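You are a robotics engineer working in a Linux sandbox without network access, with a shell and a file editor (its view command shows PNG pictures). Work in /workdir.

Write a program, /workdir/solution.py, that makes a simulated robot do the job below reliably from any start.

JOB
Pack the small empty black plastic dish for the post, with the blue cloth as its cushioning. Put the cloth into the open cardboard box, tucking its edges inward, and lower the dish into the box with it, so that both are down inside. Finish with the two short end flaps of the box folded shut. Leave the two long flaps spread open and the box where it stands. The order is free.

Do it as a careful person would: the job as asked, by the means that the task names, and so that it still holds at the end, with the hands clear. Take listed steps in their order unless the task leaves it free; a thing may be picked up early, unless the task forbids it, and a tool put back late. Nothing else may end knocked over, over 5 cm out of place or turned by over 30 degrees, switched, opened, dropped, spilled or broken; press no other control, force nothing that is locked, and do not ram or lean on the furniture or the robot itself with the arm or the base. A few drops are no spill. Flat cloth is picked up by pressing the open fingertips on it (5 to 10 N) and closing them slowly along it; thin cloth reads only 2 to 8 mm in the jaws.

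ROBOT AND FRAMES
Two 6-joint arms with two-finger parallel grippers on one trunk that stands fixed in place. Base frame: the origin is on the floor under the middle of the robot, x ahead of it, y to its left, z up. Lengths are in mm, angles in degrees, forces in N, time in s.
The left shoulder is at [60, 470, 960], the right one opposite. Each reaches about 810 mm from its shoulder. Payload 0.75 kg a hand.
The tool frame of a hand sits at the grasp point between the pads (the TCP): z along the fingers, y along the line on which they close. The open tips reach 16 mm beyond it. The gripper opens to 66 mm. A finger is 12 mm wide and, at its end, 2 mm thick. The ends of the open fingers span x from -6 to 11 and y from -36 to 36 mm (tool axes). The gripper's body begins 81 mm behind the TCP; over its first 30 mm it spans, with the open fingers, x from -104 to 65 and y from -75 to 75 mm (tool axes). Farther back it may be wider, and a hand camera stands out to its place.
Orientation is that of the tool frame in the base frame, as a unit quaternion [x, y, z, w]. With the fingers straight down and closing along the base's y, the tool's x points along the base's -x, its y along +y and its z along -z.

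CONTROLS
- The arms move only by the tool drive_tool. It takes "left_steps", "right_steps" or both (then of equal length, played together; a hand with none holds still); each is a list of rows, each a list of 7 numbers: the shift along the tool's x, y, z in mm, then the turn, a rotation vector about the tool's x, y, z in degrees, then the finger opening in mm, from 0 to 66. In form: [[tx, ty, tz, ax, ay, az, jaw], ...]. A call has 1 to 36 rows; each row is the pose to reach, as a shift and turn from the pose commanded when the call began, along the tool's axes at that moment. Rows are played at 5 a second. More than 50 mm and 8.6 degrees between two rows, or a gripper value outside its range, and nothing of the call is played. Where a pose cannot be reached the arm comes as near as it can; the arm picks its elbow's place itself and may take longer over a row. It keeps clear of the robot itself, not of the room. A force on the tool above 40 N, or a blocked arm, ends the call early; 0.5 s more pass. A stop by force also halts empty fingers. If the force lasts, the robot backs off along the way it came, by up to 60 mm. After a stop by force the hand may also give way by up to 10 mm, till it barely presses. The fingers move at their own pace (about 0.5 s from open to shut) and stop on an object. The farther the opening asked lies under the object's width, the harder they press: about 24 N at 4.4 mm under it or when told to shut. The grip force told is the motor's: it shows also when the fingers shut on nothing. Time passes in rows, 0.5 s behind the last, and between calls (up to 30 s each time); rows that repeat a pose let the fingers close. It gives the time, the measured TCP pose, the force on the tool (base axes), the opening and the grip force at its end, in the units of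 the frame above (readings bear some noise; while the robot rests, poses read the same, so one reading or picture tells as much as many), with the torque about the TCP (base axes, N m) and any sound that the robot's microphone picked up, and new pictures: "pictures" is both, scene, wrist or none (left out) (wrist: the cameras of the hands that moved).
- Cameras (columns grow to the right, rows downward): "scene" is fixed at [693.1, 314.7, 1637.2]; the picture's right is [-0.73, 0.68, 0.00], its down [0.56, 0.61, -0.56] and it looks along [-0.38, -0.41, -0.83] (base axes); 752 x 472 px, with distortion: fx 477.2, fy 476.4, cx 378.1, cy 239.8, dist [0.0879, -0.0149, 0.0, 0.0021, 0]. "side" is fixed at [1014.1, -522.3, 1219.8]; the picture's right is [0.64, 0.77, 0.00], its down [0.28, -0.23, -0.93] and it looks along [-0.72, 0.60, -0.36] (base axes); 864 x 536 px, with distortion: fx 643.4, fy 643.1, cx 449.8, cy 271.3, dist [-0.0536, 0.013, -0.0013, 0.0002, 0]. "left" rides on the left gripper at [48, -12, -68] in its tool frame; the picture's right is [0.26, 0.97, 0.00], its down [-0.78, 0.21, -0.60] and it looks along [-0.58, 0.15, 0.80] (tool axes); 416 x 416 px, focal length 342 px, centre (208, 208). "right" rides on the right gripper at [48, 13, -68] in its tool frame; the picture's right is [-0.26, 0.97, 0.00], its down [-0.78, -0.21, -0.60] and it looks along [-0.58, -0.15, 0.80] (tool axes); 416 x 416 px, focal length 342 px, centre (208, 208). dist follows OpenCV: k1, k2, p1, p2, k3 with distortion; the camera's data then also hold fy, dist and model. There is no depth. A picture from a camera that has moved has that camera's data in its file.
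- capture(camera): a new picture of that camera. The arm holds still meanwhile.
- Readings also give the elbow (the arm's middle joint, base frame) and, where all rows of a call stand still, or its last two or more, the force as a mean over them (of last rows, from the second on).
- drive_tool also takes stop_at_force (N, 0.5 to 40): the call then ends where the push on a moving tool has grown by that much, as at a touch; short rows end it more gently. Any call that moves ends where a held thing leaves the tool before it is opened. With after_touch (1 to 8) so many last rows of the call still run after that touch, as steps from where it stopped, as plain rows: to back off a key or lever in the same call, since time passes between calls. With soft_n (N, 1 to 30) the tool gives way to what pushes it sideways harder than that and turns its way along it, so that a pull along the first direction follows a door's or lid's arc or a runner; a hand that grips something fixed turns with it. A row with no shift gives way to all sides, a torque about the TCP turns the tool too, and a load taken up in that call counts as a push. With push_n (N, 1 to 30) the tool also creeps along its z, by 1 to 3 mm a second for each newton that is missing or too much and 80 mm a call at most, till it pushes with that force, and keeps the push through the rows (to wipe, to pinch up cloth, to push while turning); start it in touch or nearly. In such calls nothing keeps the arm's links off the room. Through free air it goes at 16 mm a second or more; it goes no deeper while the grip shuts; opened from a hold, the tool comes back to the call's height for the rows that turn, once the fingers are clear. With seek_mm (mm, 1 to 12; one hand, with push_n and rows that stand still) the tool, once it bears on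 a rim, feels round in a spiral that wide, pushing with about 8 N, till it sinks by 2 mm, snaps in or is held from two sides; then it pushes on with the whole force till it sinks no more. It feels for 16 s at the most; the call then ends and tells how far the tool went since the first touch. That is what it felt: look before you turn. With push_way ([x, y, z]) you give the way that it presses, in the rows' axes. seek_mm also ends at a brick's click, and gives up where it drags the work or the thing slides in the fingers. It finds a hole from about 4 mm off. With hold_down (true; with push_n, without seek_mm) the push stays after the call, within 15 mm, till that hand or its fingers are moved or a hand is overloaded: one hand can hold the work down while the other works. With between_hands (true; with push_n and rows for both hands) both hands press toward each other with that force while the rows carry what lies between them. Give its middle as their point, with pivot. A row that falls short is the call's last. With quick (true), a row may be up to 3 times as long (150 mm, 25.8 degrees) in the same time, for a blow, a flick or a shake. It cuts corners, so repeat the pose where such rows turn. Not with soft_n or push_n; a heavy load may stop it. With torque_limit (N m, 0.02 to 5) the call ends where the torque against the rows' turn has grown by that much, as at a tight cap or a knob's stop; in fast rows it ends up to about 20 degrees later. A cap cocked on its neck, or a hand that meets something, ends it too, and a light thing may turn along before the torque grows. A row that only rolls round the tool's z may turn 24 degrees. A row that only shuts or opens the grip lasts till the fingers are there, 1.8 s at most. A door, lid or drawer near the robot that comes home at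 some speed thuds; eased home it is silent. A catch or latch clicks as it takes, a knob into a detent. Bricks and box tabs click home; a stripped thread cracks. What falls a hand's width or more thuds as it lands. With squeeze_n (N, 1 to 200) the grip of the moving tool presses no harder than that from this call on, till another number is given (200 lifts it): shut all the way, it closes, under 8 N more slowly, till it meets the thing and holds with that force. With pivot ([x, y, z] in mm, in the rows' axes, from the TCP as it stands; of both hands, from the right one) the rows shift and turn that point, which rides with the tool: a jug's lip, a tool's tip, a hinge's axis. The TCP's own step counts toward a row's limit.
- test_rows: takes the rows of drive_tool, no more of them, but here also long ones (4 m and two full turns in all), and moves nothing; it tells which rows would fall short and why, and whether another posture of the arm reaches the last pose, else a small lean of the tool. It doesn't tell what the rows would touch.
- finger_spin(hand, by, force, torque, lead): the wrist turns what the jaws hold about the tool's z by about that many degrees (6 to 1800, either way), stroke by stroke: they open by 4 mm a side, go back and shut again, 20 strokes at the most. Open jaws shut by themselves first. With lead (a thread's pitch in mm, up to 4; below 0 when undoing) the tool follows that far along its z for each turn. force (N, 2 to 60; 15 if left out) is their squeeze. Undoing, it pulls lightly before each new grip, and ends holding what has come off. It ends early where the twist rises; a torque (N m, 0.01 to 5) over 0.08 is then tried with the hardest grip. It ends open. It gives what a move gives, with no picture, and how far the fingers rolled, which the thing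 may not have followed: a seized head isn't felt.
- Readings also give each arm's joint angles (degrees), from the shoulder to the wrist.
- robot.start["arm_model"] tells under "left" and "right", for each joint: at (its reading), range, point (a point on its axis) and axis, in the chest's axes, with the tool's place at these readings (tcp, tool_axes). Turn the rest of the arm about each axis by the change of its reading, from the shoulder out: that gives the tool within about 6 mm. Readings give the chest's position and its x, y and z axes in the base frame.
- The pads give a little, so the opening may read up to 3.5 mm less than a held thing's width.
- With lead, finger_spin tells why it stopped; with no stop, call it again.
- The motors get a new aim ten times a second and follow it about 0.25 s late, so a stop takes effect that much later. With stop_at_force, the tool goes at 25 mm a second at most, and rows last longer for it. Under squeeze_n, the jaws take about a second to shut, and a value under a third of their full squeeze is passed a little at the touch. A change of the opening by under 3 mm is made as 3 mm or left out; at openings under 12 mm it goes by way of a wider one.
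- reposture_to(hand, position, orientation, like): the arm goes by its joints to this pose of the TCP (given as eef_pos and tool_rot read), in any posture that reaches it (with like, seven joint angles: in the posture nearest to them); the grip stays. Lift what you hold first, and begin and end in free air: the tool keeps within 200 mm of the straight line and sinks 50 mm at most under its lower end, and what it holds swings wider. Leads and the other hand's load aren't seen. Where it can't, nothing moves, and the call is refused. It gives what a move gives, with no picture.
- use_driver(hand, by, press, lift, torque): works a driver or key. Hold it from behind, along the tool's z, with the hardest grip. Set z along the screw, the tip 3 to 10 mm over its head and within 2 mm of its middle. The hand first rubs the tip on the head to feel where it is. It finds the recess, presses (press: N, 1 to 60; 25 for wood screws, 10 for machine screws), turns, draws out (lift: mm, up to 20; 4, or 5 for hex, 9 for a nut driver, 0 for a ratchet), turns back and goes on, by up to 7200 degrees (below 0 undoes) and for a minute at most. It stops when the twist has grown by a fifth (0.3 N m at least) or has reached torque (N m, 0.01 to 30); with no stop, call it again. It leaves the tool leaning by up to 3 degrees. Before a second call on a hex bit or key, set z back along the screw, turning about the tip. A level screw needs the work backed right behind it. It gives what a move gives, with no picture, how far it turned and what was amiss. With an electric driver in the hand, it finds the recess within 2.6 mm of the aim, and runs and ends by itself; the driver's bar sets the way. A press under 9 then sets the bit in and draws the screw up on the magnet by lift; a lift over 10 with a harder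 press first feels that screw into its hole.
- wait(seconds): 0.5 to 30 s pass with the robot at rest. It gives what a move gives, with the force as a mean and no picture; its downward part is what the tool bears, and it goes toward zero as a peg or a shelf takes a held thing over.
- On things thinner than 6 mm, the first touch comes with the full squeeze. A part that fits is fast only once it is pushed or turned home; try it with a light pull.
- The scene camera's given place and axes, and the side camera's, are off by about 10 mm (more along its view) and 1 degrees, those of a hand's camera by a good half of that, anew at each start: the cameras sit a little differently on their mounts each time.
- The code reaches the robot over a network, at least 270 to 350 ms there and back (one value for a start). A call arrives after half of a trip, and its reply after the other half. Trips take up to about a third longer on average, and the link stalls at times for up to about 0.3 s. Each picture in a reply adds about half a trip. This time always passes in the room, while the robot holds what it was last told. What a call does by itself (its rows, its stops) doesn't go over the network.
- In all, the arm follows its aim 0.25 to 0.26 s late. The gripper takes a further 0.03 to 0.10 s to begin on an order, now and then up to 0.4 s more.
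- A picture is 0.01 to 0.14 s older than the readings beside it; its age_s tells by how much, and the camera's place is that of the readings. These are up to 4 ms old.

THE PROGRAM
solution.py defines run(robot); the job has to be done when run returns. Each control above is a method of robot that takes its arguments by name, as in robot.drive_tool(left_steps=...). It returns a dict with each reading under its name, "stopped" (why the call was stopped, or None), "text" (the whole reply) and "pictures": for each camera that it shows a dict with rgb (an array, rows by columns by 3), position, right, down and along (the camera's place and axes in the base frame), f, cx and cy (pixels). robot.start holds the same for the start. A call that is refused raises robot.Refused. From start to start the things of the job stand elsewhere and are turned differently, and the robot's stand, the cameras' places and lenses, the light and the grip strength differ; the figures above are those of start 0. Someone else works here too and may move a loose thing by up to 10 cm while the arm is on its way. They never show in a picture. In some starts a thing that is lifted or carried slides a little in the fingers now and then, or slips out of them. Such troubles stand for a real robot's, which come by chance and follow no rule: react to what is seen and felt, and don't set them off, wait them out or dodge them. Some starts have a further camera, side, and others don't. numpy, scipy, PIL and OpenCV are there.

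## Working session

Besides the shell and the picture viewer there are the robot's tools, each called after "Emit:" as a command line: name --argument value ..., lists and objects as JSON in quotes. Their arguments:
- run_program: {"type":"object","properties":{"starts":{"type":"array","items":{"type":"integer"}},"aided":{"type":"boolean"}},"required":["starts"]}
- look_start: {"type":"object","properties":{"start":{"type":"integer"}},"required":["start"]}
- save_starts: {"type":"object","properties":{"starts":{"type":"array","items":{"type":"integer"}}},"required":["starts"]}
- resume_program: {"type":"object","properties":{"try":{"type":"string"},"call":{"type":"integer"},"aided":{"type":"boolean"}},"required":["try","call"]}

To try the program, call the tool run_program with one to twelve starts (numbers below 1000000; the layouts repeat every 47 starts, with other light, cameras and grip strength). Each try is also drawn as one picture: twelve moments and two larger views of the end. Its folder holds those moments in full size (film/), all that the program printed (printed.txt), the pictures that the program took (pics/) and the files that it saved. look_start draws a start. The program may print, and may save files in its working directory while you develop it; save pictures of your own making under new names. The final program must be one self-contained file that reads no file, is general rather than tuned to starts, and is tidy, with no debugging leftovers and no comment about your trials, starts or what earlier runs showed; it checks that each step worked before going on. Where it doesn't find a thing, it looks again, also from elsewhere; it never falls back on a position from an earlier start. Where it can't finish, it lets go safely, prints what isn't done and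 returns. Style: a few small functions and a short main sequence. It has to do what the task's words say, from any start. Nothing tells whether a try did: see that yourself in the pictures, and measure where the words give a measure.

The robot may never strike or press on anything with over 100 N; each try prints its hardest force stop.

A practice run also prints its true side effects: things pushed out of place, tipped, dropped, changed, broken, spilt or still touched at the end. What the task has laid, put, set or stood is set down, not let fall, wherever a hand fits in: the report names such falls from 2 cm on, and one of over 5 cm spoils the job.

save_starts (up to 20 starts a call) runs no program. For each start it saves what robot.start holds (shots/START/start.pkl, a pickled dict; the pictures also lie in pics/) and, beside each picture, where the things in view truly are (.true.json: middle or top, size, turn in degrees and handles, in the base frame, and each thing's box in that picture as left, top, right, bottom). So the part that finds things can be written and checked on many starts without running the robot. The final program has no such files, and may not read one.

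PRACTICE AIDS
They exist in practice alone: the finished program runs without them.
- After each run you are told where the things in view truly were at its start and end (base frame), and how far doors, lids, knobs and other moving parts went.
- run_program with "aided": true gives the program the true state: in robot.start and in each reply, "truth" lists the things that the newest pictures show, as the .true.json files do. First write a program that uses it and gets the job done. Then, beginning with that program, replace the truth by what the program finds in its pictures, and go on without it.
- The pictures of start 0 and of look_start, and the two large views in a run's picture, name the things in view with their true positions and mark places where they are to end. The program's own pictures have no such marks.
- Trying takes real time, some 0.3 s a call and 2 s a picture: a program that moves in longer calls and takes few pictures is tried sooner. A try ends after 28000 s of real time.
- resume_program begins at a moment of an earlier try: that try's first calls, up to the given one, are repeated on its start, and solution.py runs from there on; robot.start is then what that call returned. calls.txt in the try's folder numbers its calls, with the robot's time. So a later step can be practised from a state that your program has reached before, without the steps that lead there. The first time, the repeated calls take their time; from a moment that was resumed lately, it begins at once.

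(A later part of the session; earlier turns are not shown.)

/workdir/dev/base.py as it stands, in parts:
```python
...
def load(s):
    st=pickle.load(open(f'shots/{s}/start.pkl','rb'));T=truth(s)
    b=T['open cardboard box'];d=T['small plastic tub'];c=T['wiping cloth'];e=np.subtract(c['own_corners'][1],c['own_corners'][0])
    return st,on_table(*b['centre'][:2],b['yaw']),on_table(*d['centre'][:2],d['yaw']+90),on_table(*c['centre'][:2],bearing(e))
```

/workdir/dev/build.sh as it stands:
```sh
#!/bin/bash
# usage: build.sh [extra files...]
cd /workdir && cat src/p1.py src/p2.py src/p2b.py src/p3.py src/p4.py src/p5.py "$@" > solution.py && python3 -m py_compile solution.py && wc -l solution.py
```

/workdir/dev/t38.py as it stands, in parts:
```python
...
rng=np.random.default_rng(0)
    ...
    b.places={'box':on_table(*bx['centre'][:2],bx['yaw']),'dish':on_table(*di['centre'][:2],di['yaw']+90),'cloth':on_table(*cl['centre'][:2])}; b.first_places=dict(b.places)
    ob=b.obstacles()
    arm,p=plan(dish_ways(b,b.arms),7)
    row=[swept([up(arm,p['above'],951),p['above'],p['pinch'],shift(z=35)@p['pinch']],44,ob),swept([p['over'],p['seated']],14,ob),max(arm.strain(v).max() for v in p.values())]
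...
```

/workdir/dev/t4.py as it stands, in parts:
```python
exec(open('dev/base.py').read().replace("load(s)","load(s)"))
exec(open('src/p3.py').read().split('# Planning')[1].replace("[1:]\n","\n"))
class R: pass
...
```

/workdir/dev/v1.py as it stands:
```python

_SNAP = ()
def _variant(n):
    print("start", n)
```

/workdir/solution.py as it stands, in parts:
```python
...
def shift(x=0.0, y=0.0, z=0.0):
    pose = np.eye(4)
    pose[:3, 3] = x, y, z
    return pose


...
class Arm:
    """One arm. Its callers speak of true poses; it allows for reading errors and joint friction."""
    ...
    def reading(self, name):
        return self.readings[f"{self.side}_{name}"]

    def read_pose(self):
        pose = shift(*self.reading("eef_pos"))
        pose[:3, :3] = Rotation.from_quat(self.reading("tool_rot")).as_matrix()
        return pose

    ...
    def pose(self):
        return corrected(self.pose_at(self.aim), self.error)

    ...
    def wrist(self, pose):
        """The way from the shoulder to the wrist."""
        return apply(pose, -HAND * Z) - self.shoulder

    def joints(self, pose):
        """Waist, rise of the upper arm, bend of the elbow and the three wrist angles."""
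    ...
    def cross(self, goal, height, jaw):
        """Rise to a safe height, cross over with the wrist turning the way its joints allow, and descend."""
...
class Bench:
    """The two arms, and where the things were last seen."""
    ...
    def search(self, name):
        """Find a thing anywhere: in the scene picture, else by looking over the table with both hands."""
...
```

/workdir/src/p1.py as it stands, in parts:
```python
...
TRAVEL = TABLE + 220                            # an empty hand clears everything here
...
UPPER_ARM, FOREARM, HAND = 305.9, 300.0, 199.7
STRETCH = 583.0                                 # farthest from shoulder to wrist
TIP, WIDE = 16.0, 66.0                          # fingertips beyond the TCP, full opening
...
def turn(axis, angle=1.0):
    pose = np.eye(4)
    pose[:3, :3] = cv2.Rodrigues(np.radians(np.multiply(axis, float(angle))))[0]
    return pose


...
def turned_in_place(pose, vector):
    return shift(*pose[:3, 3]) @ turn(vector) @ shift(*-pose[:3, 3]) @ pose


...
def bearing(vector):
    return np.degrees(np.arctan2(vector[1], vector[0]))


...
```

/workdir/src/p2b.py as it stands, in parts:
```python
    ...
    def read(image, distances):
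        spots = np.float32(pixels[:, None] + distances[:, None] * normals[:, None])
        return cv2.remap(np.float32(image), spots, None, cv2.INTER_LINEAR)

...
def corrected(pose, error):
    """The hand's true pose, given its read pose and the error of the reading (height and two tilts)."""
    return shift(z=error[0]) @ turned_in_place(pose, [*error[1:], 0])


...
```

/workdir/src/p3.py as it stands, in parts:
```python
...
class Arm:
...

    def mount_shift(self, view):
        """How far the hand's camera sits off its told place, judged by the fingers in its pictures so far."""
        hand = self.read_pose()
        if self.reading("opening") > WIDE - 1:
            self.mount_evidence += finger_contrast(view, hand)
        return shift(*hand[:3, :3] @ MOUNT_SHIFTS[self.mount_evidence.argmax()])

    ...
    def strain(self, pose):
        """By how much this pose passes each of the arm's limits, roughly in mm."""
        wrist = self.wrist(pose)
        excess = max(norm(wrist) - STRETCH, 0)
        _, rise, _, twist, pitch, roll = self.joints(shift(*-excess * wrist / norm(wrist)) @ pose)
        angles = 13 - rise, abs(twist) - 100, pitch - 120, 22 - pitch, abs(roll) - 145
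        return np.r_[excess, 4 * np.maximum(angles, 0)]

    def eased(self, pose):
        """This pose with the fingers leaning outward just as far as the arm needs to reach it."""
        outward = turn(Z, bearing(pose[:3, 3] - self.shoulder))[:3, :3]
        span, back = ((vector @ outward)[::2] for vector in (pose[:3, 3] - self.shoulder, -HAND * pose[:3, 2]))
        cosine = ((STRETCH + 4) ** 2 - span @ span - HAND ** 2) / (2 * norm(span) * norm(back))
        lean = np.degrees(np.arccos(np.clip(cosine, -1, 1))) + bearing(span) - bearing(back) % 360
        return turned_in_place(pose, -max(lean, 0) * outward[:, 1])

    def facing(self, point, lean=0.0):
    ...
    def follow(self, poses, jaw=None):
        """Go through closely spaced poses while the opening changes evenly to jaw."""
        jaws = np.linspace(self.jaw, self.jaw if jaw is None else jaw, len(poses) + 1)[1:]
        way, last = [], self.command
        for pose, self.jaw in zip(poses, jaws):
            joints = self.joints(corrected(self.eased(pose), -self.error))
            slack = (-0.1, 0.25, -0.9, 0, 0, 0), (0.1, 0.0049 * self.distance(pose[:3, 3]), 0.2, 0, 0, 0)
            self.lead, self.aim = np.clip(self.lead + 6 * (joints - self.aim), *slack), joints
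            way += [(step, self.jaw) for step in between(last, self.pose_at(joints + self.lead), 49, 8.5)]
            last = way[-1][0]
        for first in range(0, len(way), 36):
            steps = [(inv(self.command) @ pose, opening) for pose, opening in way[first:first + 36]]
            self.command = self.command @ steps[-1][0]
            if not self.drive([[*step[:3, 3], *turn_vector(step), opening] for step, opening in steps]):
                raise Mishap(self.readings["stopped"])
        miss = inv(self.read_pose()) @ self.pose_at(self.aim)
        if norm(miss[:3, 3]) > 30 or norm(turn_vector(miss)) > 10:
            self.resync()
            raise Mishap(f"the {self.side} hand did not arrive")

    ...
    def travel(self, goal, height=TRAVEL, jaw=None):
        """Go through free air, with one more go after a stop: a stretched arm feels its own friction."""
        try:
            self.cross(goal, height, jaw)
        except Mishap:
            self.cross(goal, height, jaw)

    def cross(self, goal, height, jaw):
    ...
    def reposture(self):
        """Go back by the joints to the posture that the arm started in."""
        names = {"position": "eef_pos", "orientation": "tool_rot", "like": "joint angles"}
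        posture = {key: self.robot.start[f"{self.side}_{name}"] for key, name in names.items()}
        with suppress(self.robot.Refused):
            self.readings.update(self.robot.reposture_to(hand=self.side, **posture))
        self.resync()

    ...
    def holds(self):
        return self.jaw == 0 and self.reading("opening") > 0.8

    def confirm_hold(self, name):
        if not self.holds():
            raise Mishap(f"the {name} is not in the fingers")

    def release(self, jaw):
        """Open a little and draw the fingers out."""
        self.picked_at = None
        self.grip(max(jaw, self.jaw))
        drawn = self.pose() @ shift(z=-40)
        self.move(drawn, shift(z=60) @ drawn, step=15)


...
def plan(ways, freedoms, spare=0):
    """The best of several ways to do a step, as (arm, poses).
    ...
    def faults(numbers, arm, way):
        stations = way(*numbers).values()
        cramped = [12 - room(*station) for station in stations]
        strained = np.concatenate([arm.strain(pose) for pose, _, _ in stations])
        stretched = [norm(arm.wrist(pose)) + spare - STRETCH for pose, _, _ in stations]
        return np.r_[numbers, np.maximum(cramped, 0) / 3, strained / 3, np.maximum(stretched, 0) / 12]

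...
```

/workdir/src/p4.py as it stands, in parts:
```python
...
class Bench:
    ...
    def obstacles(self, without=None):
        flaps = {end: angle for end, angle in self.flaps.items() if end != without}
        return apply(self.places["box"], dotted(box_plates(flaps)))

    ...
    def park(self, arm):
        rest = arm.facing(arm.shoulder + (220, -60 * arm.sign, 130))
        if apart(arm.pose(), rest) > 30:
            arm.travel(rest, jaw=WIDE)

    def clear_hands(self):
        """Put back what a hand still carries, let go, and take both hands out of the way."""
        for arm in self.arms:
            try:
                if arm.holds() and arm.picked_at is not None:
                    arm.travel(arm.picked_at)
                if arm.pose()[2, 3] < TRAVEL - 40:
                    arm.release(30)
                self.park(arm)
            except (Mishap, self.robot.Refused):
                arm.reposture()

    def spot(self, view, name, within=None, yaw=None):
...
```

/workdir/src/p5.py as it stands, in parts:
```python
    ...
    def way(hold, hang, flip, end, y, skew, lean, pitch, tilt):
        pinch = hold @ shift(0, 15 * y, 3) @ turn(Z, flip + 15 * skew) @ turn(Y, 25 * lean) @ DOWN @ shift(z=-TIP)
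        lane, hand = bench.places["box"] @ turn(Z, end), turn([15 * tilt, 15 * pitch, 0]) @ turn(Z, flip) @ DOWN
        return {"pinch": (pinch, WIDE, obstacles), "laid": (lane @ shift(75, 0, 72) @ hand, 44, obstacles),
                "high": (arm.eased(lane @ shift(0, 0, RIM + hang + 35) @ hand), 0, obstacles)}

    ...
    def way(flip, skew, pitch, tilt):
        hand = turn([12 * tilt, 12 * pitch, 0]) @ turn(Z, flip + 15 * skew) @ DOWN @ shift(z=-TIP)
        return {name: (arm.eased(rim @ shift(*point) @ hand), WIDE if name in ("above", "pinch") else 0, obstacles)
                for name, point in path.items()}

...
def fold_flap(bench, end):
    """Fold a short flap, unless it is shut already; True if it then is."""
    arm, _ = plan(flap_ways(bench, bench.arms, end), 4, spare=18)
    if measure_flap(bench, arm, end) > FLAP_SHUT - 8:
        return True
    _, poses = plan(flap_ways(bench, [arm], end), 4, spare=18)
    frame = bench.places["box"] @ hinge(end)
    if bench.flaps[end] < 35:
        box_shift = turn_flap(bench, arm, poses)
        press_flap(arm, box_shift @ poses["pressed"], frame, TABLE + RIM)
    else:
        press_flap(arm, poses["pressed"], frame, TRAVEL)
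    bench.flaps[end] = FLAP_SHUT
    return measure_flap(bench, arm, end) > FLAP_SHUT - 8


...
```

View /workdir/runs/027_start211/film.png

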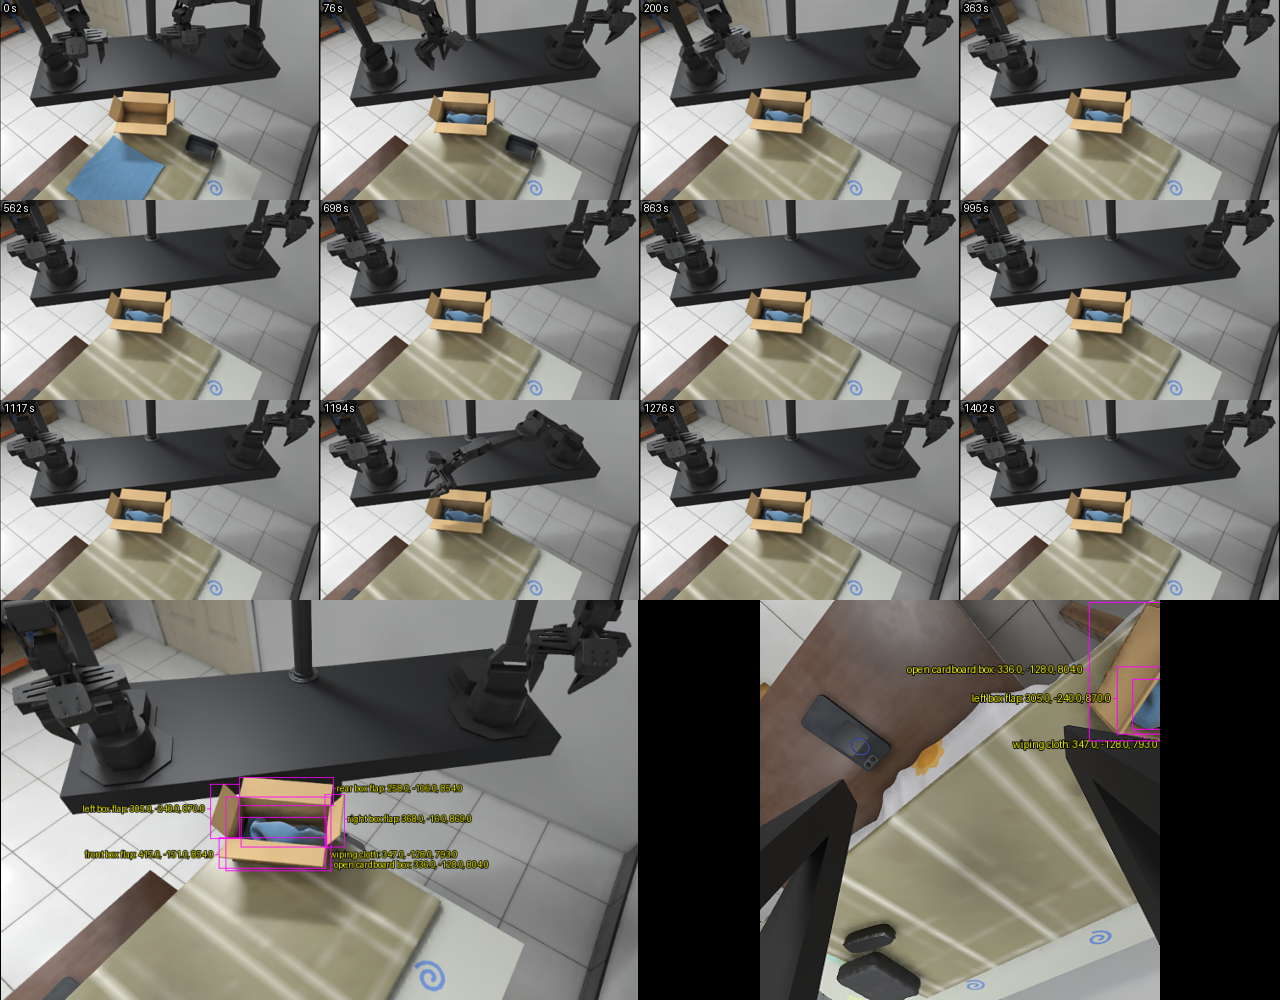

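```bash
cd /workdir; cat > dev/t39.py <<'E'
import glob,pickle,re,numpy as np
np.set_printoptions(precision=1,suppress=True,linewidth=200)
res=[]
for d in sorted(glob.glob('/workdir/runs/02[1-6]_*')):
    L,J=pickle.load(open(d+'/log.pkl','rb'))
    lines=[l for l in open(d+'/printed.txt') if l.startswith('#')]
    if len(lines)!=len(J): continue
    for side in ('left','right'):
        r=[]
        for l,j in zip(lines,J):
            if j[0]!=side or 'cross' not in l: continue
            F=np.array(re.search(r'F=\[(.*?)\]',l).group(1).split(),float); bend=j[3][2]
            r.append((np.linalg.norm(F),bend,np.linalg.norm(F)*np.sin(np.radians(bend)),'STOP' in l))
        if r:
            r=np.array(r); i=r[:,0].argmax(); m=r[r[:,1]<50]
            res.append((d[-12:],side,r[i,0],r[i,1],m[:,2].max() if len(m) else 0,int(r[:,3].sum())))
for x in sorted(res,key=lambda x:-x[2])[:16]: print(x[:2],np.array(x[2:]))
k=np.array([x[4] for x in res if x[4]]); print(len(k),np.percentile(k,[25,50,75,90,95,100]))
E
python3 dev/t39.py
cat > /tmp/probe.py <<'E'

def run(robot):
    np.set_printoptions(precision=1, suppress=True)
    bench = Bench(robot); arm = bench.arms[0]; arm.jaw = 0
    def tell(tag):
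        p = arm.read_pose(); print(tag, p[:3, 3], "span %.0f" % norm(arm.wrist(p)), arm.joints(p), arm.reading("force"), arm.reading("opening"), arm.readings.get("stopped"))
    tell("start")
    plain = Arm.drive
    def drive(s, rows, **kw):
        ok = plain(s, rows, **kw); tell("drive %d rows" % len(rows)); return ok
    Arm.drive = drive
    start = arm.pose()
    for i in range(6):
        try: arm.cross(shift(z=120) @ start, 951, None); break
        except Mishap: pass
E
cat dev/clean_027.py /tmp/probe.py > solution.py
```

```text
('024_start121', 'right') [39.1 26.2 20.6  0. ]
('023_start121', 'right') [37.  28.3 22.3  0. ]
('025_start121', 'right') [36.9 34.4 21.2  0. ]
('/021_start60', 'left') [35.9 22.8 16.2  0. ]
('024_start144', 'right') [35.6 29.6 19.   0. ]
('022_start125', 'left') [35.6 23.8 21.8  0. ]
('024_start117', 'left') [35.1 20.1 17.9  1. ]
('025_start146', 'left') [35.  35.7 20.4  0. ]
('/021_start81', 'left') [34.9 23.3 17.9  0. ]
('022_start121', 'right') [34.8 28.3 20.2  0. ]
('025_start165', 'left') [34.8 31.5 19.2  0. ]
('026_start117', 'left') [34.7 22.7 18.4  0. ]
('026_start145', 'left') [34.3 25.2 17.2  0. ]
('025_start144', 'left') [34.2 35.  19.6  0. ]
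('026_start121', 'left') [34.2 25.1 16.3  0. ]
('025_start152', 'left') [34.2 29.  20.2  0. ]
125 [16.6 17.8 19.5 20.3 20.6 22.5]
```

Emit:
resume_program --try "027_start211" --call 46 --aided true

```text
start 211: the program ran to its end; ended at 130 s after 3 calls; force stops 2, the hardest at 40 N; side effects: slip tub is still touched; picture: runs/028_start211/film.png
truly, at the start (base frame, mm): wiping cloth middle [573.0, -250.0, 764.0], its own corners [[558.0, -59.0, 764.0], [388.0, -256.0, 765.0], [585.0, -430.0, 764.0], [755.0, -234.0, 765.0]], 100% lying open; box top [351.0, -116.0, 767.0], turned 76.0 degrees; small plastic tub middle [519.0, 96.0, 780.0], turned -32.0 degrees; left box flap middle [323.0, -228.0, 870.0], turned to -30.0 degrees (shut 90.0, open -12.0); right box flap middle [378.0, -3.0, 870.0], turned to -30.0 degrees (shut 90.0, open -12.0); rear box flap middle [271.0, -97.0, 854.0], turned to -80.0 degrees (shut 90.0, open -12.0); front box flap middle [430.0, -135.0, 854.0], turned to -80.0 degrees (shut 90.0, open -12.0); open cardboard box middle [351.0, -116.0, 804.0], turned 76.0 degrees
truly, at the end (base frame, mm): wiping cloth middle [361.0, -117.0, 793.0], its own corners [[370.0, -219.0, 770.0], [344.0, -51.0, 770.0], [324.0, -28.0, 770.0], [359.0, -171.0, 770.0]], 25% lying open; box top [351.0, -116.0, 767.0], turned 76.0 degrees; small plastic tub middle [570.0, 6.0, 943.0], turned -37.0 degrees; left box flap middle [323.0, -228.0, 870.0], turned to -30.1 degrees (shut 90.0, open -12.0); right box flap middle [378.0, -3.0, 870.0], turned to -30.1 degrees (shut 90.0, open -12.0); front box flap middle [430.0, -135.0, 854.0], turned to -80.0 degrees (shut 90.0, open -12.0); open cardboard box middle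 [351.0, -116.0, 804.0], turned 76.0 degrees; rear box flap middle [271.0, -97.0, 854.0], turned to -80.0 degrees (shut 90.0, open -12.0)
truly, parts that move: left box flap turns from 90 (shut) to -12 (open) degrees: -30 at the start, -30.1 to -30 on the way, -30.1 at the end; right box flap turns from 90 (shut) to -12 (open) degrees: -30 at the start, -30.1 to -30 on the way, -30.1 at the end; rear box flap turns from 90 (shut) to -12 (open) degrees: -80 at the start, -80 to -80 on the way, -80 at the end; front box flap turns from 90 (shut) to -12 (open) degrees: -80 at the start, -80 to -80 on the way, -80 at the end
start [604.4  63.7 827.9] span 599 [-33.8  12.8  16.8 -11.3  62.2   2.4] [0.3, 0.7, -0.1] 2.0 None
drive 8 rows [603.9  66.2 835.9] span 592 [-33.6  17.1  24.2 -12.   57.4   3.9] [-29.0, 19.9, -0.5] 2.0 stopped in row 3 (left hand): the force on the tool passed its limit at 40 N (the readings are from after the stop); the commanded pose is now the measured one
drive 8 rows [601.4  66.8 851.4] span 588 [-33.7  20.5  28.3 -12.3  55.4   4.4] [-21.2, 14.4, 0.2] 2.0 stopped in row 3 (left hand): the force on the tool passed its limit at 40 N (the readings are from after the stop); the commanded pose is now the measured one
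drive 7 rows [604.3  62.1 953.2] span 587 [-33.8  29.4  28.7 -12.8  56.3   4.2] [-27.7, 18.6, -5.9] 2.0 None
```

```bash
cd /workdir; cat > dev/t40.py <<'E'
import glob,pickle,re,numpy as np
np.set_printoptions(precision=1,suppress=True,linewidth=200)
r=[]
for d in sorted(glob.glob('/workdir/runs/02[1-6]_*')):
    L,J=pickle.load(open(d+'/log.pkl','rb'))
    lines=[l for l in open(d+'/printed.txt') if l.startswith('#')]
    if len(lines)!=len(J): continue
    prev={}
    for l,j in zip(lines,J):
        F=np.array(re.search(r'F=\[(.*?)\]',l).group(1).split(),float); bend=j[3][2]
        if 'STOP' in l: print(d[-12:],l[:28],j[1][:4],'from bend %.0f to %.0f aim %.0f'%(prev.get(j[0],0),bend,j[4][2]),re.search(r'row \d+',l).group(0) if 'row' in l else l[-60:])
        if 'press' not in l: r.append((bend,np.linalg.norm(F[:2])))
        prev[j[0]]=bend
r=np.array(r)
for a in range(10,70,5):
    m=r[(r[:,0]>=a)&(r[:,0]<a+5),1]
    if len(m): print(a,len(m),np.percentile(m,[50,90,100]))
E
python3 dev/t40.py; python3 -c "
import numpy as np
for s in (599,587,580,574,570,565,560,550): print(s, round(2*np.degrees(np.arccos(s/605.9)),1), end='; ')"
```

```text
023_start121 #68 r move<fold_flap t=183/7 ['move', 'fold_flap', 'fold_flap', 'fold_flaps'] from bend 24 to 24 aim 28 row 6
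024_start117 #41 l cross<travel t=114/469 ['cross', 'travel', 'park', 'look_at'] from bend 21 to 23 aim 96 row 3
024_start121 #66 r move<fold_flap t=178/5 ['move', 'fold_flap', 'fold_flaps', 'persist'] from bend 23 to 25 aim 27 row 6
024_start121 #76 r move<fold_flap t=201/6 ['move', 'fold_flap', 'fold_flaps', 'persist'] from bend 24 to 25 aim 28 row 7
026_start121 #70 r cross<travel t=194/627 ['cross', 'travel', 'look_at', 'inspect'] from bend 15 to 18 aim 41 row 3
10 11 [12.6 26.9 32.6]
15 45 [11.4 32.3 36.7]
20 147 [21.9 33.3 37.5]
25 329 [20.5 32.2 39.4]
30 464 [21.9 30.  37.8]
35 417 [21.  28.3 35.6]
40 336 [15.6 27.9 33.3]
45 287 [12.2 25.6 33.2]
50 217 [10.6 24.8 29. ]
55 215 [11.7 22.2 27. ]
60 172 [ 9.3 21.3 23.4]
65 173 [ 8.5 19.8 24.1]
599 17.3; 587 28.7; 580 33.6; 574 37.3; 570 39.6; 565 42.3; 560 44.9; 550 49.6; 
```

```bash
cd /workdir; python3 - <<'E'
def sub(p,*pairs):
    s=open(p).read()
    for a,b in pairs:
        assert s.count(a)==1,(p,a,s.count(a)); s=s.replace(a,b)
    open(p,'w').write(s)
sub('src/p1.py',("STRETCH = 583.0 ","STRETCH = 577.0 "))
sub('src/p3.py',
('''    def mount_shift(self, view):''','''    def as_read(self, pose):
        return corrected(pose, -self.error)

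    def mount_shift(self, view):'''),
('''        """By how much this pose passes each of the arm's limits, roughly in mm."""
        wrist = self.wrist(pose)
''','''        """By how much this pose passes each of the arm's limits, roughly in mm."""
        pose = self.as_read(pose)
        wrist = self.wrist(pose)
'''),
('''        outward = turn(Z, bearing(pose[:3, 3] - self.shoulder))[:3, :3]
''','''        pose = self.as_read(pose)
        outward = turn(Z, bearing(pose[:3, 3] - self.shoulder))[:3, :3]
'''),
('''        return turned_in_place(pose, -max(lean, 0) * outward[:, 1])
''','''        return corrected(turned_in_place(pose, -max(lean, 0) * outward[:, 1]), self.error)
'''),
('''        """Go through closely spaced poses while the opening changes evenly to jaw."""
        jaws = np.linspace(self.jaw, self.jaw if jaw is None else jaw, len(poses) + 1)[1:]
''','''        """Go through closely spaced poses while the opening changes evenly to jaw; a load stays held."""
        jaws = np.linspace(self.jaw, self.jaw if jaw is None or self.carries() else jaw, len(poses) + 1)[1:]
'''),
("self.joints(corrected(self.eased(pose), -self.error))","self.joints(self.as_read(self.eased(pose)))"),
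('''        """Go through free air, with one more go after a stop: a stretched arm feels its own friction."""
        try:
            self.cross(goal, height, jaw)
        except Mishap:
            self.cross(goal, height, jaw)
''','''        """Go through free air. After a stop, go on: once, or more often if a stretched arm feels its friction."""
        for _ in range(4):
            with suppress(Mishap):
                return self.cross(goal, height, jaw)
            if norm(self.wrist(self.read_pose())) < STRETCH - 10:
                break
        self.cross(goal, height, jaw)
'''),
('''    def confirm_hold(self, name):''','''    def carries(self):
        return self.holds() and self.picked_at is not None

    def confirm_hold(self, name):'''),
("norm(arm.wrist(pose)) + spare - STRETCH","norm(arm.wrist(arm.as_read(pose))) + spare - STRETCH"))
sub('src/p4.py',('''    def clear_hands(self):
        """Put back what a hand still carries, let go, and take both hands out of the way."""
        for arm in self.arms:
            try:
                if arm.holds() and arm.picked_at is not None:
                    arm.travel(arm.picked_at)
                if arm.pose()[2, 3] < TRAVEL - 40:
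                    arm.release(30)
                self.park(arm)
            except (Mishap, self.robot.Refused):
                arm.reposture()
''','''    def withdraw(self, arm):
        """Put back what the hand still carries, let go, and take the hand out of the way."""
        if arm.carries():
            arm.travel(arm.picked_at)
        if arm.pose()[2, 3] < TRAVEL - 40:
            arm.release(30)
        self.park(arm)

    def clear_hands(self):
        for arm in self.arms:
            for _ in range(2):
                try:
                    self.withdraw(arm)
                    break
                except (Mishap, self.robot.Refused):
                    arm.reposture()
'''))
s=open('src/p5.py').read(); open('src/p5.py','w').write(s.replace("spare=18","spare=14"))
s=open('dev/t38.py').read()
s=s.replace("    ob=b.obstacles()\n    arm,p=plan(dish","    for a in b.arms: a.error=np.r_[0,rng.normal(0,2.5,2)]\n    ob=b.obstacles()\n    arm,p=plan(dish").replace("spare=18","spare=14")
s=s.replace("for d in sorted(glob.glob('/workdir/runs/02[1-6]_*')):","for d in sorted(glob.glob('/workdir/runs/02[1-6]_*'))[int(sys.argv[2])::2]:")
open('dev/t38.py','w').write(s)
E
(python3 dev/t38.py src 0 > /tmp/a.txt 2>&1 &) ; python3 dev/t38.py src 1 > /tmp/b.txt 2>&1; sleep 8; cat /tmp/a.txt; echo; cat /tmp/b.txt
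```

```text
/021_start65 [ 2.  10.4  0.7 42.8  4.   7.5 14.1  0.1]
/021_start73 [97.4 -1.1  4.  38.1  4.   2.5 15.1  0.1]
34 dish pick room, seat room, strain | cloth room, strain, lean | flap room, strain
[[  2.   -1.1   0.   11.9   0.    0.   11.7   0. ]
 [  9.8   6.5   0.   12.    4.    0.   12.    0. ]
 [ 42.4  10.1   2.   46.8   4.    2.   14.2   0.1]
 [119.   11.2   4.   75.6   4.    7.2  15.5   4. ]
 [149.5  18.    4.   76.8   4.   33.3  16.    4. ]]

/021_start68 [ 8.8  4.5  4.  35.6  0.   1.9 15.6  0. ]
025_start146 [13.   3.9  2.4 41.7  4.   7.9 12.4  0. ]
026_start145 [70.3  3.9  4.  54.8  4.   1.  15.2  4. ]
34 dish pick room, seat room, strain | cloth room, strain, lean | flap room, strain
[[  8.8   3.9   0.   11.8   0.    0.   11.4   0. ]
 [ 10.3   4.3   0.   25.1   0.    0.   11.6   0. ]
 [ 23.1   9.9   4.   48.    4.    0.5  14.    0. ]
 [115.7  11.3   4.   82.1   4.   18.7  15.6   4. ]
 [118.2  12.    4.   91.    4.   35.4  16.    4. ]]
```

```bash
cd /workdir; dev/build.sh dev/key.py dev/v1.py dev/debug.py
```

```text
1167 solution.py
```

Emit:
run_program --starts '[211,121,75,65,73,68,146,117]' --aided true

```text
start 211: the program ran to its end; ended at 224 s after 86 calls; force stops 0; side effects: none; picture: runs/029_start211/film.png
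truly, at the start (base frame, mm): wiping cloth middle [573.0, -250.0, 764.0], its own corners [[558.0, -59.0, 764.0], [388.0, -256.0, 765.0], [585.0, -430.0, 764.0], [755.0, -234.0, 765.0]], 100% lying open; box top [351.0, -116.0, 767.0], turned 76.0 degrees; small plastic tub middle [519.0, 96.0, 780.0], turned -32.0 degrees; left box flap middle [323.0, -228.0, 870.0], turned to -30.0 degrees (shut 90.0, open -12.0); right box flap middle [378.0, -3.0, 870.0], turned to -30.0 degrees (shut 90.0, open -12.0); rear box flap middle [271.0, -97.0, 854.0], turned to -80.0 degrees (shut 90.0, open -12.0); front box flap middle [430.0, -135.0, 854.0], turned to -80.0 degrees (shut 90.0, open -12.0); open cardboard box middle [351.0, -116.0, 804.0], turned 76.0 degrees
truly, at the end (base frame, mm): wiping cloth middle [356.0, -136.0, 787.0], its own corners [[386.0, -194.0, 770.0], [361.0, -51.0, 770.0], [350.0, -38.0, 770.0], [287.0, -178.0, 769.0]], 28% lying open; small plastic tub middle [344.0, -122.0, 810.0], turned -11.0 degrees; left box flap middle [331.0, -197.0, 848.0], turned to 90.0 degrees (shut 90.0, open -12.0); right box flap middle [369.0, -54.0, 849.0], turned to 88.0 degrees (shut 90.0, open -12.0); front box flap middle [429.0, -147.0, 854.0], turned to -80.0 degrees (shut 90.0, open -12.0); rear box flap middle [271.0, -105.0, 854.0], turned to -80.0 degrees (shut 90.0, open -12.0); open cardboard box middle [350.0, -126.0, 804.0], turned 75.0 degrees
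truly, parts that move: left box flap turns from 90 (shut) to -12 (open) degrees: -30 at the start, -30.1 to 90 on the way, 90 at the end; right box flap turns from 90 (shut) to -12 (open) degrees: -30 at the start, -30.1 to 90 on the way, 88 at the end; rear box flap turns from 90 (shut) to -12 (open) degrees: -80 at the start, -80 to -80 on the way, -80 at the end; front box flap turns from 90 (shut) to -12 (open) degrees: -80 at the start, -80 to -80 on the way, -80 at the end

start 121: the program ran to its end; ended at 195 s after 75 calls; force stops 0; side effects: none; picture: runs/029_start121/film.png
truly, at the start (base frame, mm): wiping cloth middle [608.0, -214.0, 764.0], its own corners [[593.0, -24.0, 764.0], [424.0, -221.0, 765.0], [620.0, -395.0, 764.0], [790.0, -198.0, 765.0]], 100% lying open; box top [410.0, -49.0, 767.0], turned 137.0 degrees; small plastic tub middle [539.0, 48.0, 780.0], turned 51.0 degrees; left box flap middle [494.0, -129.0, 870.0], turned to -30.0 degrees (shut 90.0, open -12.0); right box flap middle [326.0, 30.0, 870.0], turned to -30.0 degrees (shut 90.0, open -12.0); front box flap middle [466.0, 10.0, 854.0], turned to -80.0 degrees (shut 90.0, open -12.0); rear box flap middle [354.0, -109.0, 854.0], turned to -80.0 degrees (shut 90.0, open -12.0); open cardboard box middle [410.0, -49.0, 804.0], turned 137.0 degrees
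truly, at the end (base frame, mm): wiping cloth middle [404.0, -62.0, 783.0], its own corners [[374.0, -43.0, 771.0], [445.0, -88.0, 770.0], [468.0, -126.0, 770.0], [370.0, 32.0, 770.0]], 28% lying open; box top [413.0, -59.0, 767.0], turned 132.0 degrees; small plastic tub middle [423.0, -52.0, 814.0], turned 41.0 degrees; left box flap middle [463.0, -115.0, 849.0], turned to 89.9 degrees (shut 90.0, open -12.0); right box flap middle [364.0, -4.0, 848.0], turned to 90.0 degrees (shut 90.0, open -12.0); rear box flap middle [352.0, -114.0, 854.0], turned to -80.0 degrees (shut 90.0, open -12.0)
truly, parts that move: left box flap turns from 90 (shut) to -12 (open) degrees: -30 at the start, -30.1 to 90 on the way, 89.9 at the end; right box flap turns from 90 (shut) to -12 (open) degrees: -30 at the start, -30.2 to 90 on the way, 90 at the end; front box flap turns from 90 (shut) to -12 (open) degrees: -80 at the start, -80 to -80 on the way, -80 at the end; rear box flap turns from 90 (shut) to -12 (open) degrees: -80 at the start, -80 to -80 on the way, -80 at the end

start 75: the program ran to its end; ended at 204 s after 78 calls; force stops 0; side effects: none; picture: runs/029_start75/film.png
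truly, at the start (base frame, mm): wiping cloth middle [573.0, -250.0, 764.0], its own corners [[558.0, -59.0, 764.0], [388.0, -256.0, 765.0], [585.0, -430.0, 764.0], [755.0, -234.0, 765.0]], 100% lying open; box top [331.0, -153.0, 767.0], turned 61.0 degrees; small plastic tub middle [508.0, 43.0, 780.0], turned 47.0 degrees; left box flap middle [275.0, -254.0, 870.0], turned to -30.0 degrees (shut 90.0, open -12.0); right box flap middle [387.0, -52.0, 870.0], turned to -30.0 degrees (shut 90.0, open -12.0); rear box flap middle [259.0, -113.0, 854.0], turned to -80.0 degrees (shut 90.0, open -12.0); front box flap middle [402.0, -193.0, 854.0], turned to -80.0 degrees (shut 90.0, open -12.0); open cardboard box middle [331.0, -153.0, 804.0], turned 61.0 degrees
truly, at the end (base frame, mm): wiping cloth middle [344.0, -166.0, 783.0], its own corners [[317.0, -182.0, 770.0], [297.0, -221.0, 779.0], [402.0, -84.0, 771.0], [397.0, -124.0, 770.0]], 30% lying open; box top [346.0, -168.0, 767.0], turned 46.0 degrees; small plastic tub middle [340.0, -172.0, 811.0], turned 135.0 degrees; left box flap middle [294.0, -221.0, 848.0], turned to 90.0 degrees (shut 90.0, open -12.0); right box flap middle [398.0, -115.0, 848.0], turned to 90.0 degrees (shut 90.0, open -12.0); front box flap middle [405.0, -225.0, 854.0], turned to -80.0 degrees (shut 90.0, open -12.0); rear box flap middle [288.0, -111.0, 854.0], turned to -80.0 degrees (shut 90.0, open -12.0); open cardboard box middle [346.0, -168.0, 804.0], turned 46.0 degrees
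truly, parts that move: left box flap turns from 90 (shut) to -12 (open) degrees: -30 at the start, -30.1 to 90 on the way, 90 at the end; right box flap turns from 90 (shut) to -12 (open) degrees: -30 at the start, -30.2 to 90 on the way, 90 at the end; rear box flap turns from 90 (shut) to -12 (open) degrees: -80 at the start, -80 to -80 on the way, -80 at the end; front box flap turns from 90 (shut) to -12 (open) degrees: -80 at the start, -80 to -80 on the way, -80 at the end

start 65: the program ran to its end; ended at 228 s after 77 calls; force stops 0; side effects: none; picture: runs/029_start65/film.png
truly, at the start (base frame, mm): wiping cloth middle [573.0, -179.0, 764.0], its own corners [[558.0, 12.0, 764.0], [388.0, -186.0, 765.0], [585.0, -360.0, 764.0], [755.0, -163.0, 765.0]], 100% lying open; box top [342.0, -87.0, 767.0], turned -131.0 degrees; small plastic tub middle [478.0, 54.0, 780.0], turned 74.0 degrees; left box flap middle [418.0, 0.0, 870.0], turned to -30.0 degrees (shut 90.0, open -12.0); right box flap middle [265.0, -174.0, 870.0], turned to -30.0 degrees (shut 90.0, open -12.0); front box flap middle [280.0, -33.0, 854.0], turned to -80.0 degrees (shut 90.0, open -12.0); rear box flap middle [403.0, -141.0, 854.0], turned to -80.0 degrees (shut 90.0, open -12.0); open cardboard box middle [342.0, -87.0, 804.0], turned -131.0 degrees
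truly, at the end (base frame, mm): wiping cloth middle [337.0, -83.0, 784.0], its own corners [[371.0, -12.0, 770.0], [355.0, -24.0, 774.0], [266.0, -127.0, 772.0], [311.0, -151.0, 770.0]], 30% lying open; box top [342.0, -88.0, 767.0], turned -131.0 degrees; small plastic tub middle [348.0, -91.0, 813.0], turned 140.0 degrees; left box flap middle [390.0, -32.0, 849.0], turned to 89.3 degrees (shut 90.0, open -12.0); right box flap middle [293.0, -144.0, 848.0], turned to 90.0 degrees (shut 90.0, open -12.0); rear box flap middle [404.0, -142.0, 854.0], turned to -80.0 degrees (shut 90.0, open -12.0)
truly, parts that move: left box flap turns from 90 (shut) to -12 (open) degrees: -30 at the start, -30.1 to 90 on the way, 89.3 at the end; right box flap turns from 90 (shut) to -12 (open) degrees: -30 at the start, -30.1 to 90 on the way, 90 at the end; front box flap turns from 90 (shut) to -12 (open) degrees: -80 at the start, -80 to -80 on the way, -80 at the end; rear box flap turns from 90 (shut) to -12 (open) degrees: -80 at the start, -80 to -80 on the way, -80 at the end

start 73: the program ran to its end; ended at 218 s after 80 calls; force stops 0; side effects: none; picture: runs/029_start73/film.png
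truly, at the start (base frame, mm): wiping cloth middle [608.0, -214.0, 764.0], its own corners [[593.0, -24.0, 764.0], [424.0, -221.0, 765.0], [620.0, -395.0, 764.0], [790.0, -198.0, 765.0]], 100% lying open; box top [374.0, -111.0, 767.0], turned -150.0 degrees; small plastic tub middle [561.0, 58.0, 780.0], turned -39.0 degrees; left box flap middle [474.0, -53.0, 870.0], turned to -30.0 degrees (shut 90.0, open -12.0); right box flap middle [274.0, -169.0, 870.0], turned to -30.0 degrees (shut 90.0, open -12.0); front box flap middle [333.0, -40.0, 854.0], turned to -80.0 degrees (shut 90.0, open -12.0); rear box flap middle [415.0, -182.0, 854.0], turned to -80.0 degrees (shut 90.0, open -12.0); open cardboard box middle [374.0, -111.0, 804.0], turned -150.0 degrees
truly, at the end (base frame, mm): wiping cloth middle [375.0, -109.0, 784.0], its own corners [[331.0, -196.0, 770.0], [418.0, -61.0, 770.0], [440.0, -45.0, 770.0], [316.0, -146.0, 770.0]], 27% lying open; small plastic tub middle [351.0, -103.0, 812.0], turned -57.0 degrees; left box flap middle [427.0, -65.0, 851.0], turned to 85.6 degrees (shut 90.0, open -12.0); right box flap middle [305.0, -150.0, 848.0], turned to 90.0 degrees (shut 90.0, open -12.0); rear box flap middle [412.0, -175.0, 854.0], turned to -80.0 degrees (shut 90.0, open -12.0); open cardboard box middle [366.0, -108.0, 804.0], turned -145.0 degrees; front box flap middle [319.0, -40.0, 854.0], turned to -80.0 degrees (shut 90.0, open -12.0)
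truly, parts that move: left box flap turns from 90 (shut) to -12 (open) degrees: -30 at the start, -30.6 to 90 on the way, 85.6 at the end; right box flap turns from 90 (shut) to -12 (open) degrees: -30 at the start, -30.1 to 90 on the way, 90 at the end; front box flap turns from 90 (shut) to -12 (open) degrees: -80 at the start, -80 to -80 on the way, -80 at the end; rear box flap turns from 90 (shut) to -12 (open) degrees: -80 at the start, -80 to -80 on the way, -80 at the end

start 68: the program ran to its end; ended at 225 s after 87 calls; force stops 0; side effects: none; picture: runs/029_start68/film.png
truly, at the start (base frame, mm): wiping cloth middle [573.0, -250.0, 764.0], its own corners [[558.0, -59.0, 764.0], [388.0, -256.0, 765.0], [585.0, -430.0, 764.0], [755.0, -234.0, 765.0]], 100% lying open; small plastic tub middle [524.0, 35.0, 780.0], turned 84.0 degrees; left box flap middle [301.0, -248.0, 870.0], turned to -30.0 degrees (shut 90.0, open -12.0); right box flap middle [361.0, -24.0, 870.0], turned to -30.0 degrees (shut 90.0, open -12.0); rear box flap middle [252.0, -115.0, 854.0], turned to -80.0 degrees (shut 90.0, open -12.0); front box flap middle [410.0, -157.0, 854.0], turned to -80.0 degrees (shut 90.0, open -12.0); open cardboard box middle [331.0, -136.0, 804.0], turned 75.0 degrees
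truly, at the end (base frame, mm): wiping cloth middle [321.0, -153.0, 784.0], its own corners [[326.0, -216.0, 769.0], [300.0, -70.0, 770.0], [295.0, -63.0, 770.0], [276.0, -233.0, 773.0]], 27% lying open; small plastic tub middle [340.0, -150.0, 815.0], turned -16.0 degrees; left box flap middle [308.0, -218.0, 849.0], turned to 90.0 degrees (shut 90.0, open -12.0); right box flap middle [346.0, -75.0, 848.0], turned to 90.0 degrees (shut 90.0, open -12.0); front box flap middle [406.0, -168.0, 854.0], turned to -80.0 degrees (shut 90.0, open -12.0); rear box flap middle [248.0, -125.0, 854.0], turned to -80.0 degrees (shut 90.0, open -12.0); open cardboard box middle [327.0, -146.0, 804.0], turned 75.0 degrees
truly, parts that move: left box flap turns from 90 (shut) to -12 (open) degrees: -30 at the start, -30.2 to 90 on the way, 90 at the end; right box flap turns from 90 (shut) to -12 (open) degrees: -30 at the start, -30.1 to 90 on the way, 90 at the end; rear box flap turns from 90 (shut) to -12 (open) degrees: -80 at the start, -80 to -80 on the way, -80 at the end; front box flap turns from 90 (shut) to -12 (open) degrees: -80 at the start, -80 to -80 on the way, -80 at the end

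start 146: the program ran to its end; ended at 247 s after 90 calls; force stops 0; side effects: none; picture: runs/029_start146/film.png
truly, at the start (base frame, mm): wiping cloth middle [573.0, -179.0, 764.0], its own corners [[558.0, 12.0, 764.0], [388.0, -186.0, 765.0], [585.0, -360.0, 764.0], [755.0, -163.0, 765.0]], 100% lying open; box top [367.0, -60.0, 767.0], turned 35.0 degrees; small plastic tub middle [548.0, 111.0, 780.0], turned 171.0 degrees; left box flap middle [272.0, -126.0, 870.0], turned to -30.0 degrees (shut 90.0, open -12.0); right box flap middle [462.0, 6.0, 870.0], turned to -30.0 degrees (shut 90.0, open -12.0); front box flap middle [414.0, -127.0, 854.0], turned to -80.0 degrees (shut 90.0, open -12.0); rear box flap middle [320.0, 7.0, 854.0], turned to -80.0 degrees (shut 90.0, open -12.0); open cardboard box middle [367.0, -60.0, 804.0], turned 35.0 degrees
truly, at the end (base frame, mm): wiping cloth middle [391.0, -67.0, 784.0], its own corners [[330.0, -126.0, 771.0], [474.0, -64.0, 771.0], [477.0, -38.0, 775.0], [314.0, -84.0, 770.0]], 27% lying open; small plastic tub middle [366.0, -63.0, 816.0], turned 115.0 degrees; left box flap middle [321.0, -100.0, 849.0], turned to 89.6 degrees (shut 90.0, open -12.0); right box flap middle [453.0, -32.0, 848.0], turned to 90.0 degrees (shut 90.0, open -12.0); front box flap middle [424.0, -139.0, 854.0], turned to -80.0 degrees (shut 90.0, open -12.0)
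truly, parts that move: left box flap turns from 90 (shut) to -12 (open) degrees: -30 at the start, -30.1 to 90 on the way, 89.6 at the end; right box flap turns from 90 (shut) to -12 (open) degrees: -30 at the start, -30.3 to 90 on the way, 90 at the end; front box flap turns from 90 (shut) to -12 (open) degrees: -80 at the start, -80 to -80 on the way, -80 at the end; rear box flap turns from 90 (shut) to -12 (open) degrees: -80 at the start, -80 to -80 on the way, -80 at the end

start 117: the program ran to its end; ended at 195 s after 76 calls; force stops 0; side effects: none; picture: runs/029_start117/film.png
truly, at the start (base frame, mm): wiping cloth middle [573.0, -250.0, 764.0], its own corners [[558.0, -59.0, 764.0], [388.0, -256.0, 765.0], [585.0, -430.0, 764.0], [755.0, -234.0, 765.0]], 100% lying open; box top [351.0, -116.0, 767.0], turned 76.0 degrees; small plastic tub middle [519.0, 96.0, 780.0], turned -32.0 degrees; left box flap middle [323.0, -228.0, 870.0], turned to -30.0 degrees (shut 90.0, open -12.0); right box flap middle [378.0, -3.0, 870.0], turned to -30.0 degrees (shut 90.0, open -12.0); rear box flap middle [271.0, -97.0, 854.0], turned to -80.0 degrees (shut 90.0, open -12.0); front box flap middle [430.0, -135.0, 854.0], turned to -80.0 degrees (shut 90.0, open -12.0); open cardboard box middle [351.0, -116.0, 804.0], turned 76.0 degrees
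truly, at the end (base frame, mm): wiping cloth middle [353.0, -114.0, 783.0], its own corners [[379.0, -191.0, 775.0], [342.0, -77.0, 770.0], [360.0, -52.0, 770.0], [317.0, -174.0, 770.0]], 30% lying open; small plastic tub middle [332.0, -128.0, 814.0], turned -11.0 degrees; left box flap middle [328.0, -193.0, 848.0], turned to 90.0 degrees (shut 90.0, open -12.0); right box flap middle [370.0, -51.0, 849.0], turned to 89.2 degrees (shut 90.0, open -12.0); front box flap middle [427.0, -145.0, 854.0], turned to -80.0 degrees (shut 90.0, open -12.0); rear box flap middle [270.0, -99.0, 854.0], turned to -80.0 degrees (shut 90.0, open -12.0); open cardboard box middle [349.0, -122.0, 804.0], turned 74.0 degrees
truly, parts that move: left box flap turns from 90 (shut) to -12 (open) degrees: -30 at the start, -30.1 to 90 on the way, 90 at the end; right box flap turns from 90 (shut) to -12 (open) degrees: -30 at the start, -30.1 to 90 on the way, 89.2 at the end; rear box flap turns from 90 (shut) to -12 (open) degrees: -80 at the start, -80 to -80 on the way, -80 at the end; front box flap turns from 90 (shut) to -12 (open) degrees: -80 at the start, -80 to -80 on the way, -80 at the end
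```

```bash
cd /workdir; python3 dev/tl.py runs/029_* | cut -c1-130; cp -r src src_bak_029; dev/build.sh
```

```text
029_start117 start None
    #22r:travel b(0,0,0) f-30/-30 c838
    #42r:travel b(-1,0,1) f-30/-30 d(-1,14) top856 t15 c812
    #48r:travel b(-1,0,1) f-30/-30 d(-1,14) top852 t14 c809
    #60r:travel b(-7,-8,-2) f-30/90 d(-4,14) top847 t11 c809
    #74r:travel b(-2,-6,-2) f90/89 d(-10,15) top849 t13 c810
029_start121 start None
    #21r:travel b(0,0,0) f-30/-30 c830
    #41r:travel b(0,0,0) f-30/-30 d(-2,-12) top850 t20 c810
    #47r:travel b(0,0,0) f-30/-30 d(-2,-12) top847 t17 c809
    #59r:travel b(-3,2,0) f90/-30 d(0,-13) top847 t18 c809
    #73r:travel b(3,-10,-5) f90/90 d(-2,-12) top847 t17 c809
029_start146 start None
    #21r:travel b(6,-5,-3) f-30/-30 c833
    #51r:travel b(6,-5,-3) f-30/-30 d(-14,8) top860 t18 c818
    #56r:travel b(6,-5,-3) f-30/-30 d(-6,6) top853 t13 c812
    #62r:travel b(6,-5,-3) f-30/-30 d(-4,6) top848 t11 c807
    #74r:travel b(19,-3,-6) f90/-30 d(-10,8) top852 t15 c811
    #88r:travel b(20,-6,-8) f90/90 d(-17,12) top853 t17 c813
029_start211 start None
    #22r:travel b(0,0,0) f-30/-30 c842
    #52r:travel b(0,0,0) f-30/-30 d(3,6) top849 t18 c829
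    #58r:travel b(0,0,0) f-30/-30 d(3,7) top846 t17 c828
    #70r:travel b(-4,-10,-1) f-30/90 d(3,7) top846 t17 c828
    #84r:travel b(-1,-10,-1) f90/88 d(2,7) top845 t16 c829
029_start65 start None
    #21r:travel b(0,0,-1) f-30/-30 c842
    #43r:travel b(0,0,-1) f-30/-30 d(-10,0) top855 t22 c821
    #49r:travel b(0,0,-1) f-30/-30 d(-11,2) top848 t19 c820
    #61r:travel b(3,3,0) f90/-30 d(-8,3) top847 t19 c820
    #75r:travel b(0,-1,0) f89/90 d(-2,6) top846 t19 c823
029_start68 start None
    #22r:travel b(0,0,0) f-30/-30 c834
    #53r:travel b(1,0,0) f-30/-30 d(0,-14) top850 t10 c810
    #59r:travel b(1,0,0) f-30/-30 d(-1,-13) top848 t14 c808
    #71r:travel b(-3,-9,-1) f-30/90 d(-2,-13) top848 t14 c808
    #85r:travel b(-4,-10,0) f90/90 d(0,-14) top847 t13 c809
029_start73 start None
    #22r:travel b(0,0,0) f-30/-30 c844
    #46r:travel b(-2,5,2) f-31/-30 d(-1,-11) top853 t18 c823
    #52r:travel b(-2,5,2) f-31/-30 d(-2,-12) top849 t19 c819
    #64r:travel b(-7,2,4) f90/-30 d(-1,-12) top847 t16 c819
    #78r:travel b(-8,3,5) f86/90 d(9,-13) top848 t15 c820
029_start75 start None
    #21r:travel b(0,0,0) f-30/-30 c828
    #39r:travel b(0,0,0) f-30/-30 d(-12,5) top842 t8 c813
    #44r:travel b(0,0,0) f-30/-30 d(-7,4) top841 t8 c812
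    #50r:travel b(0,0,0) f-30/-30 d(-8,4) top838 t8 c810
    #62r:travel b(9,4,-6) f90/-30 d(-8,1) top838 t9 c811
    #76r:travel b(15,-15,-15) f90/90 d(-7,2) top839 t8 c812
1075 solution.py
```

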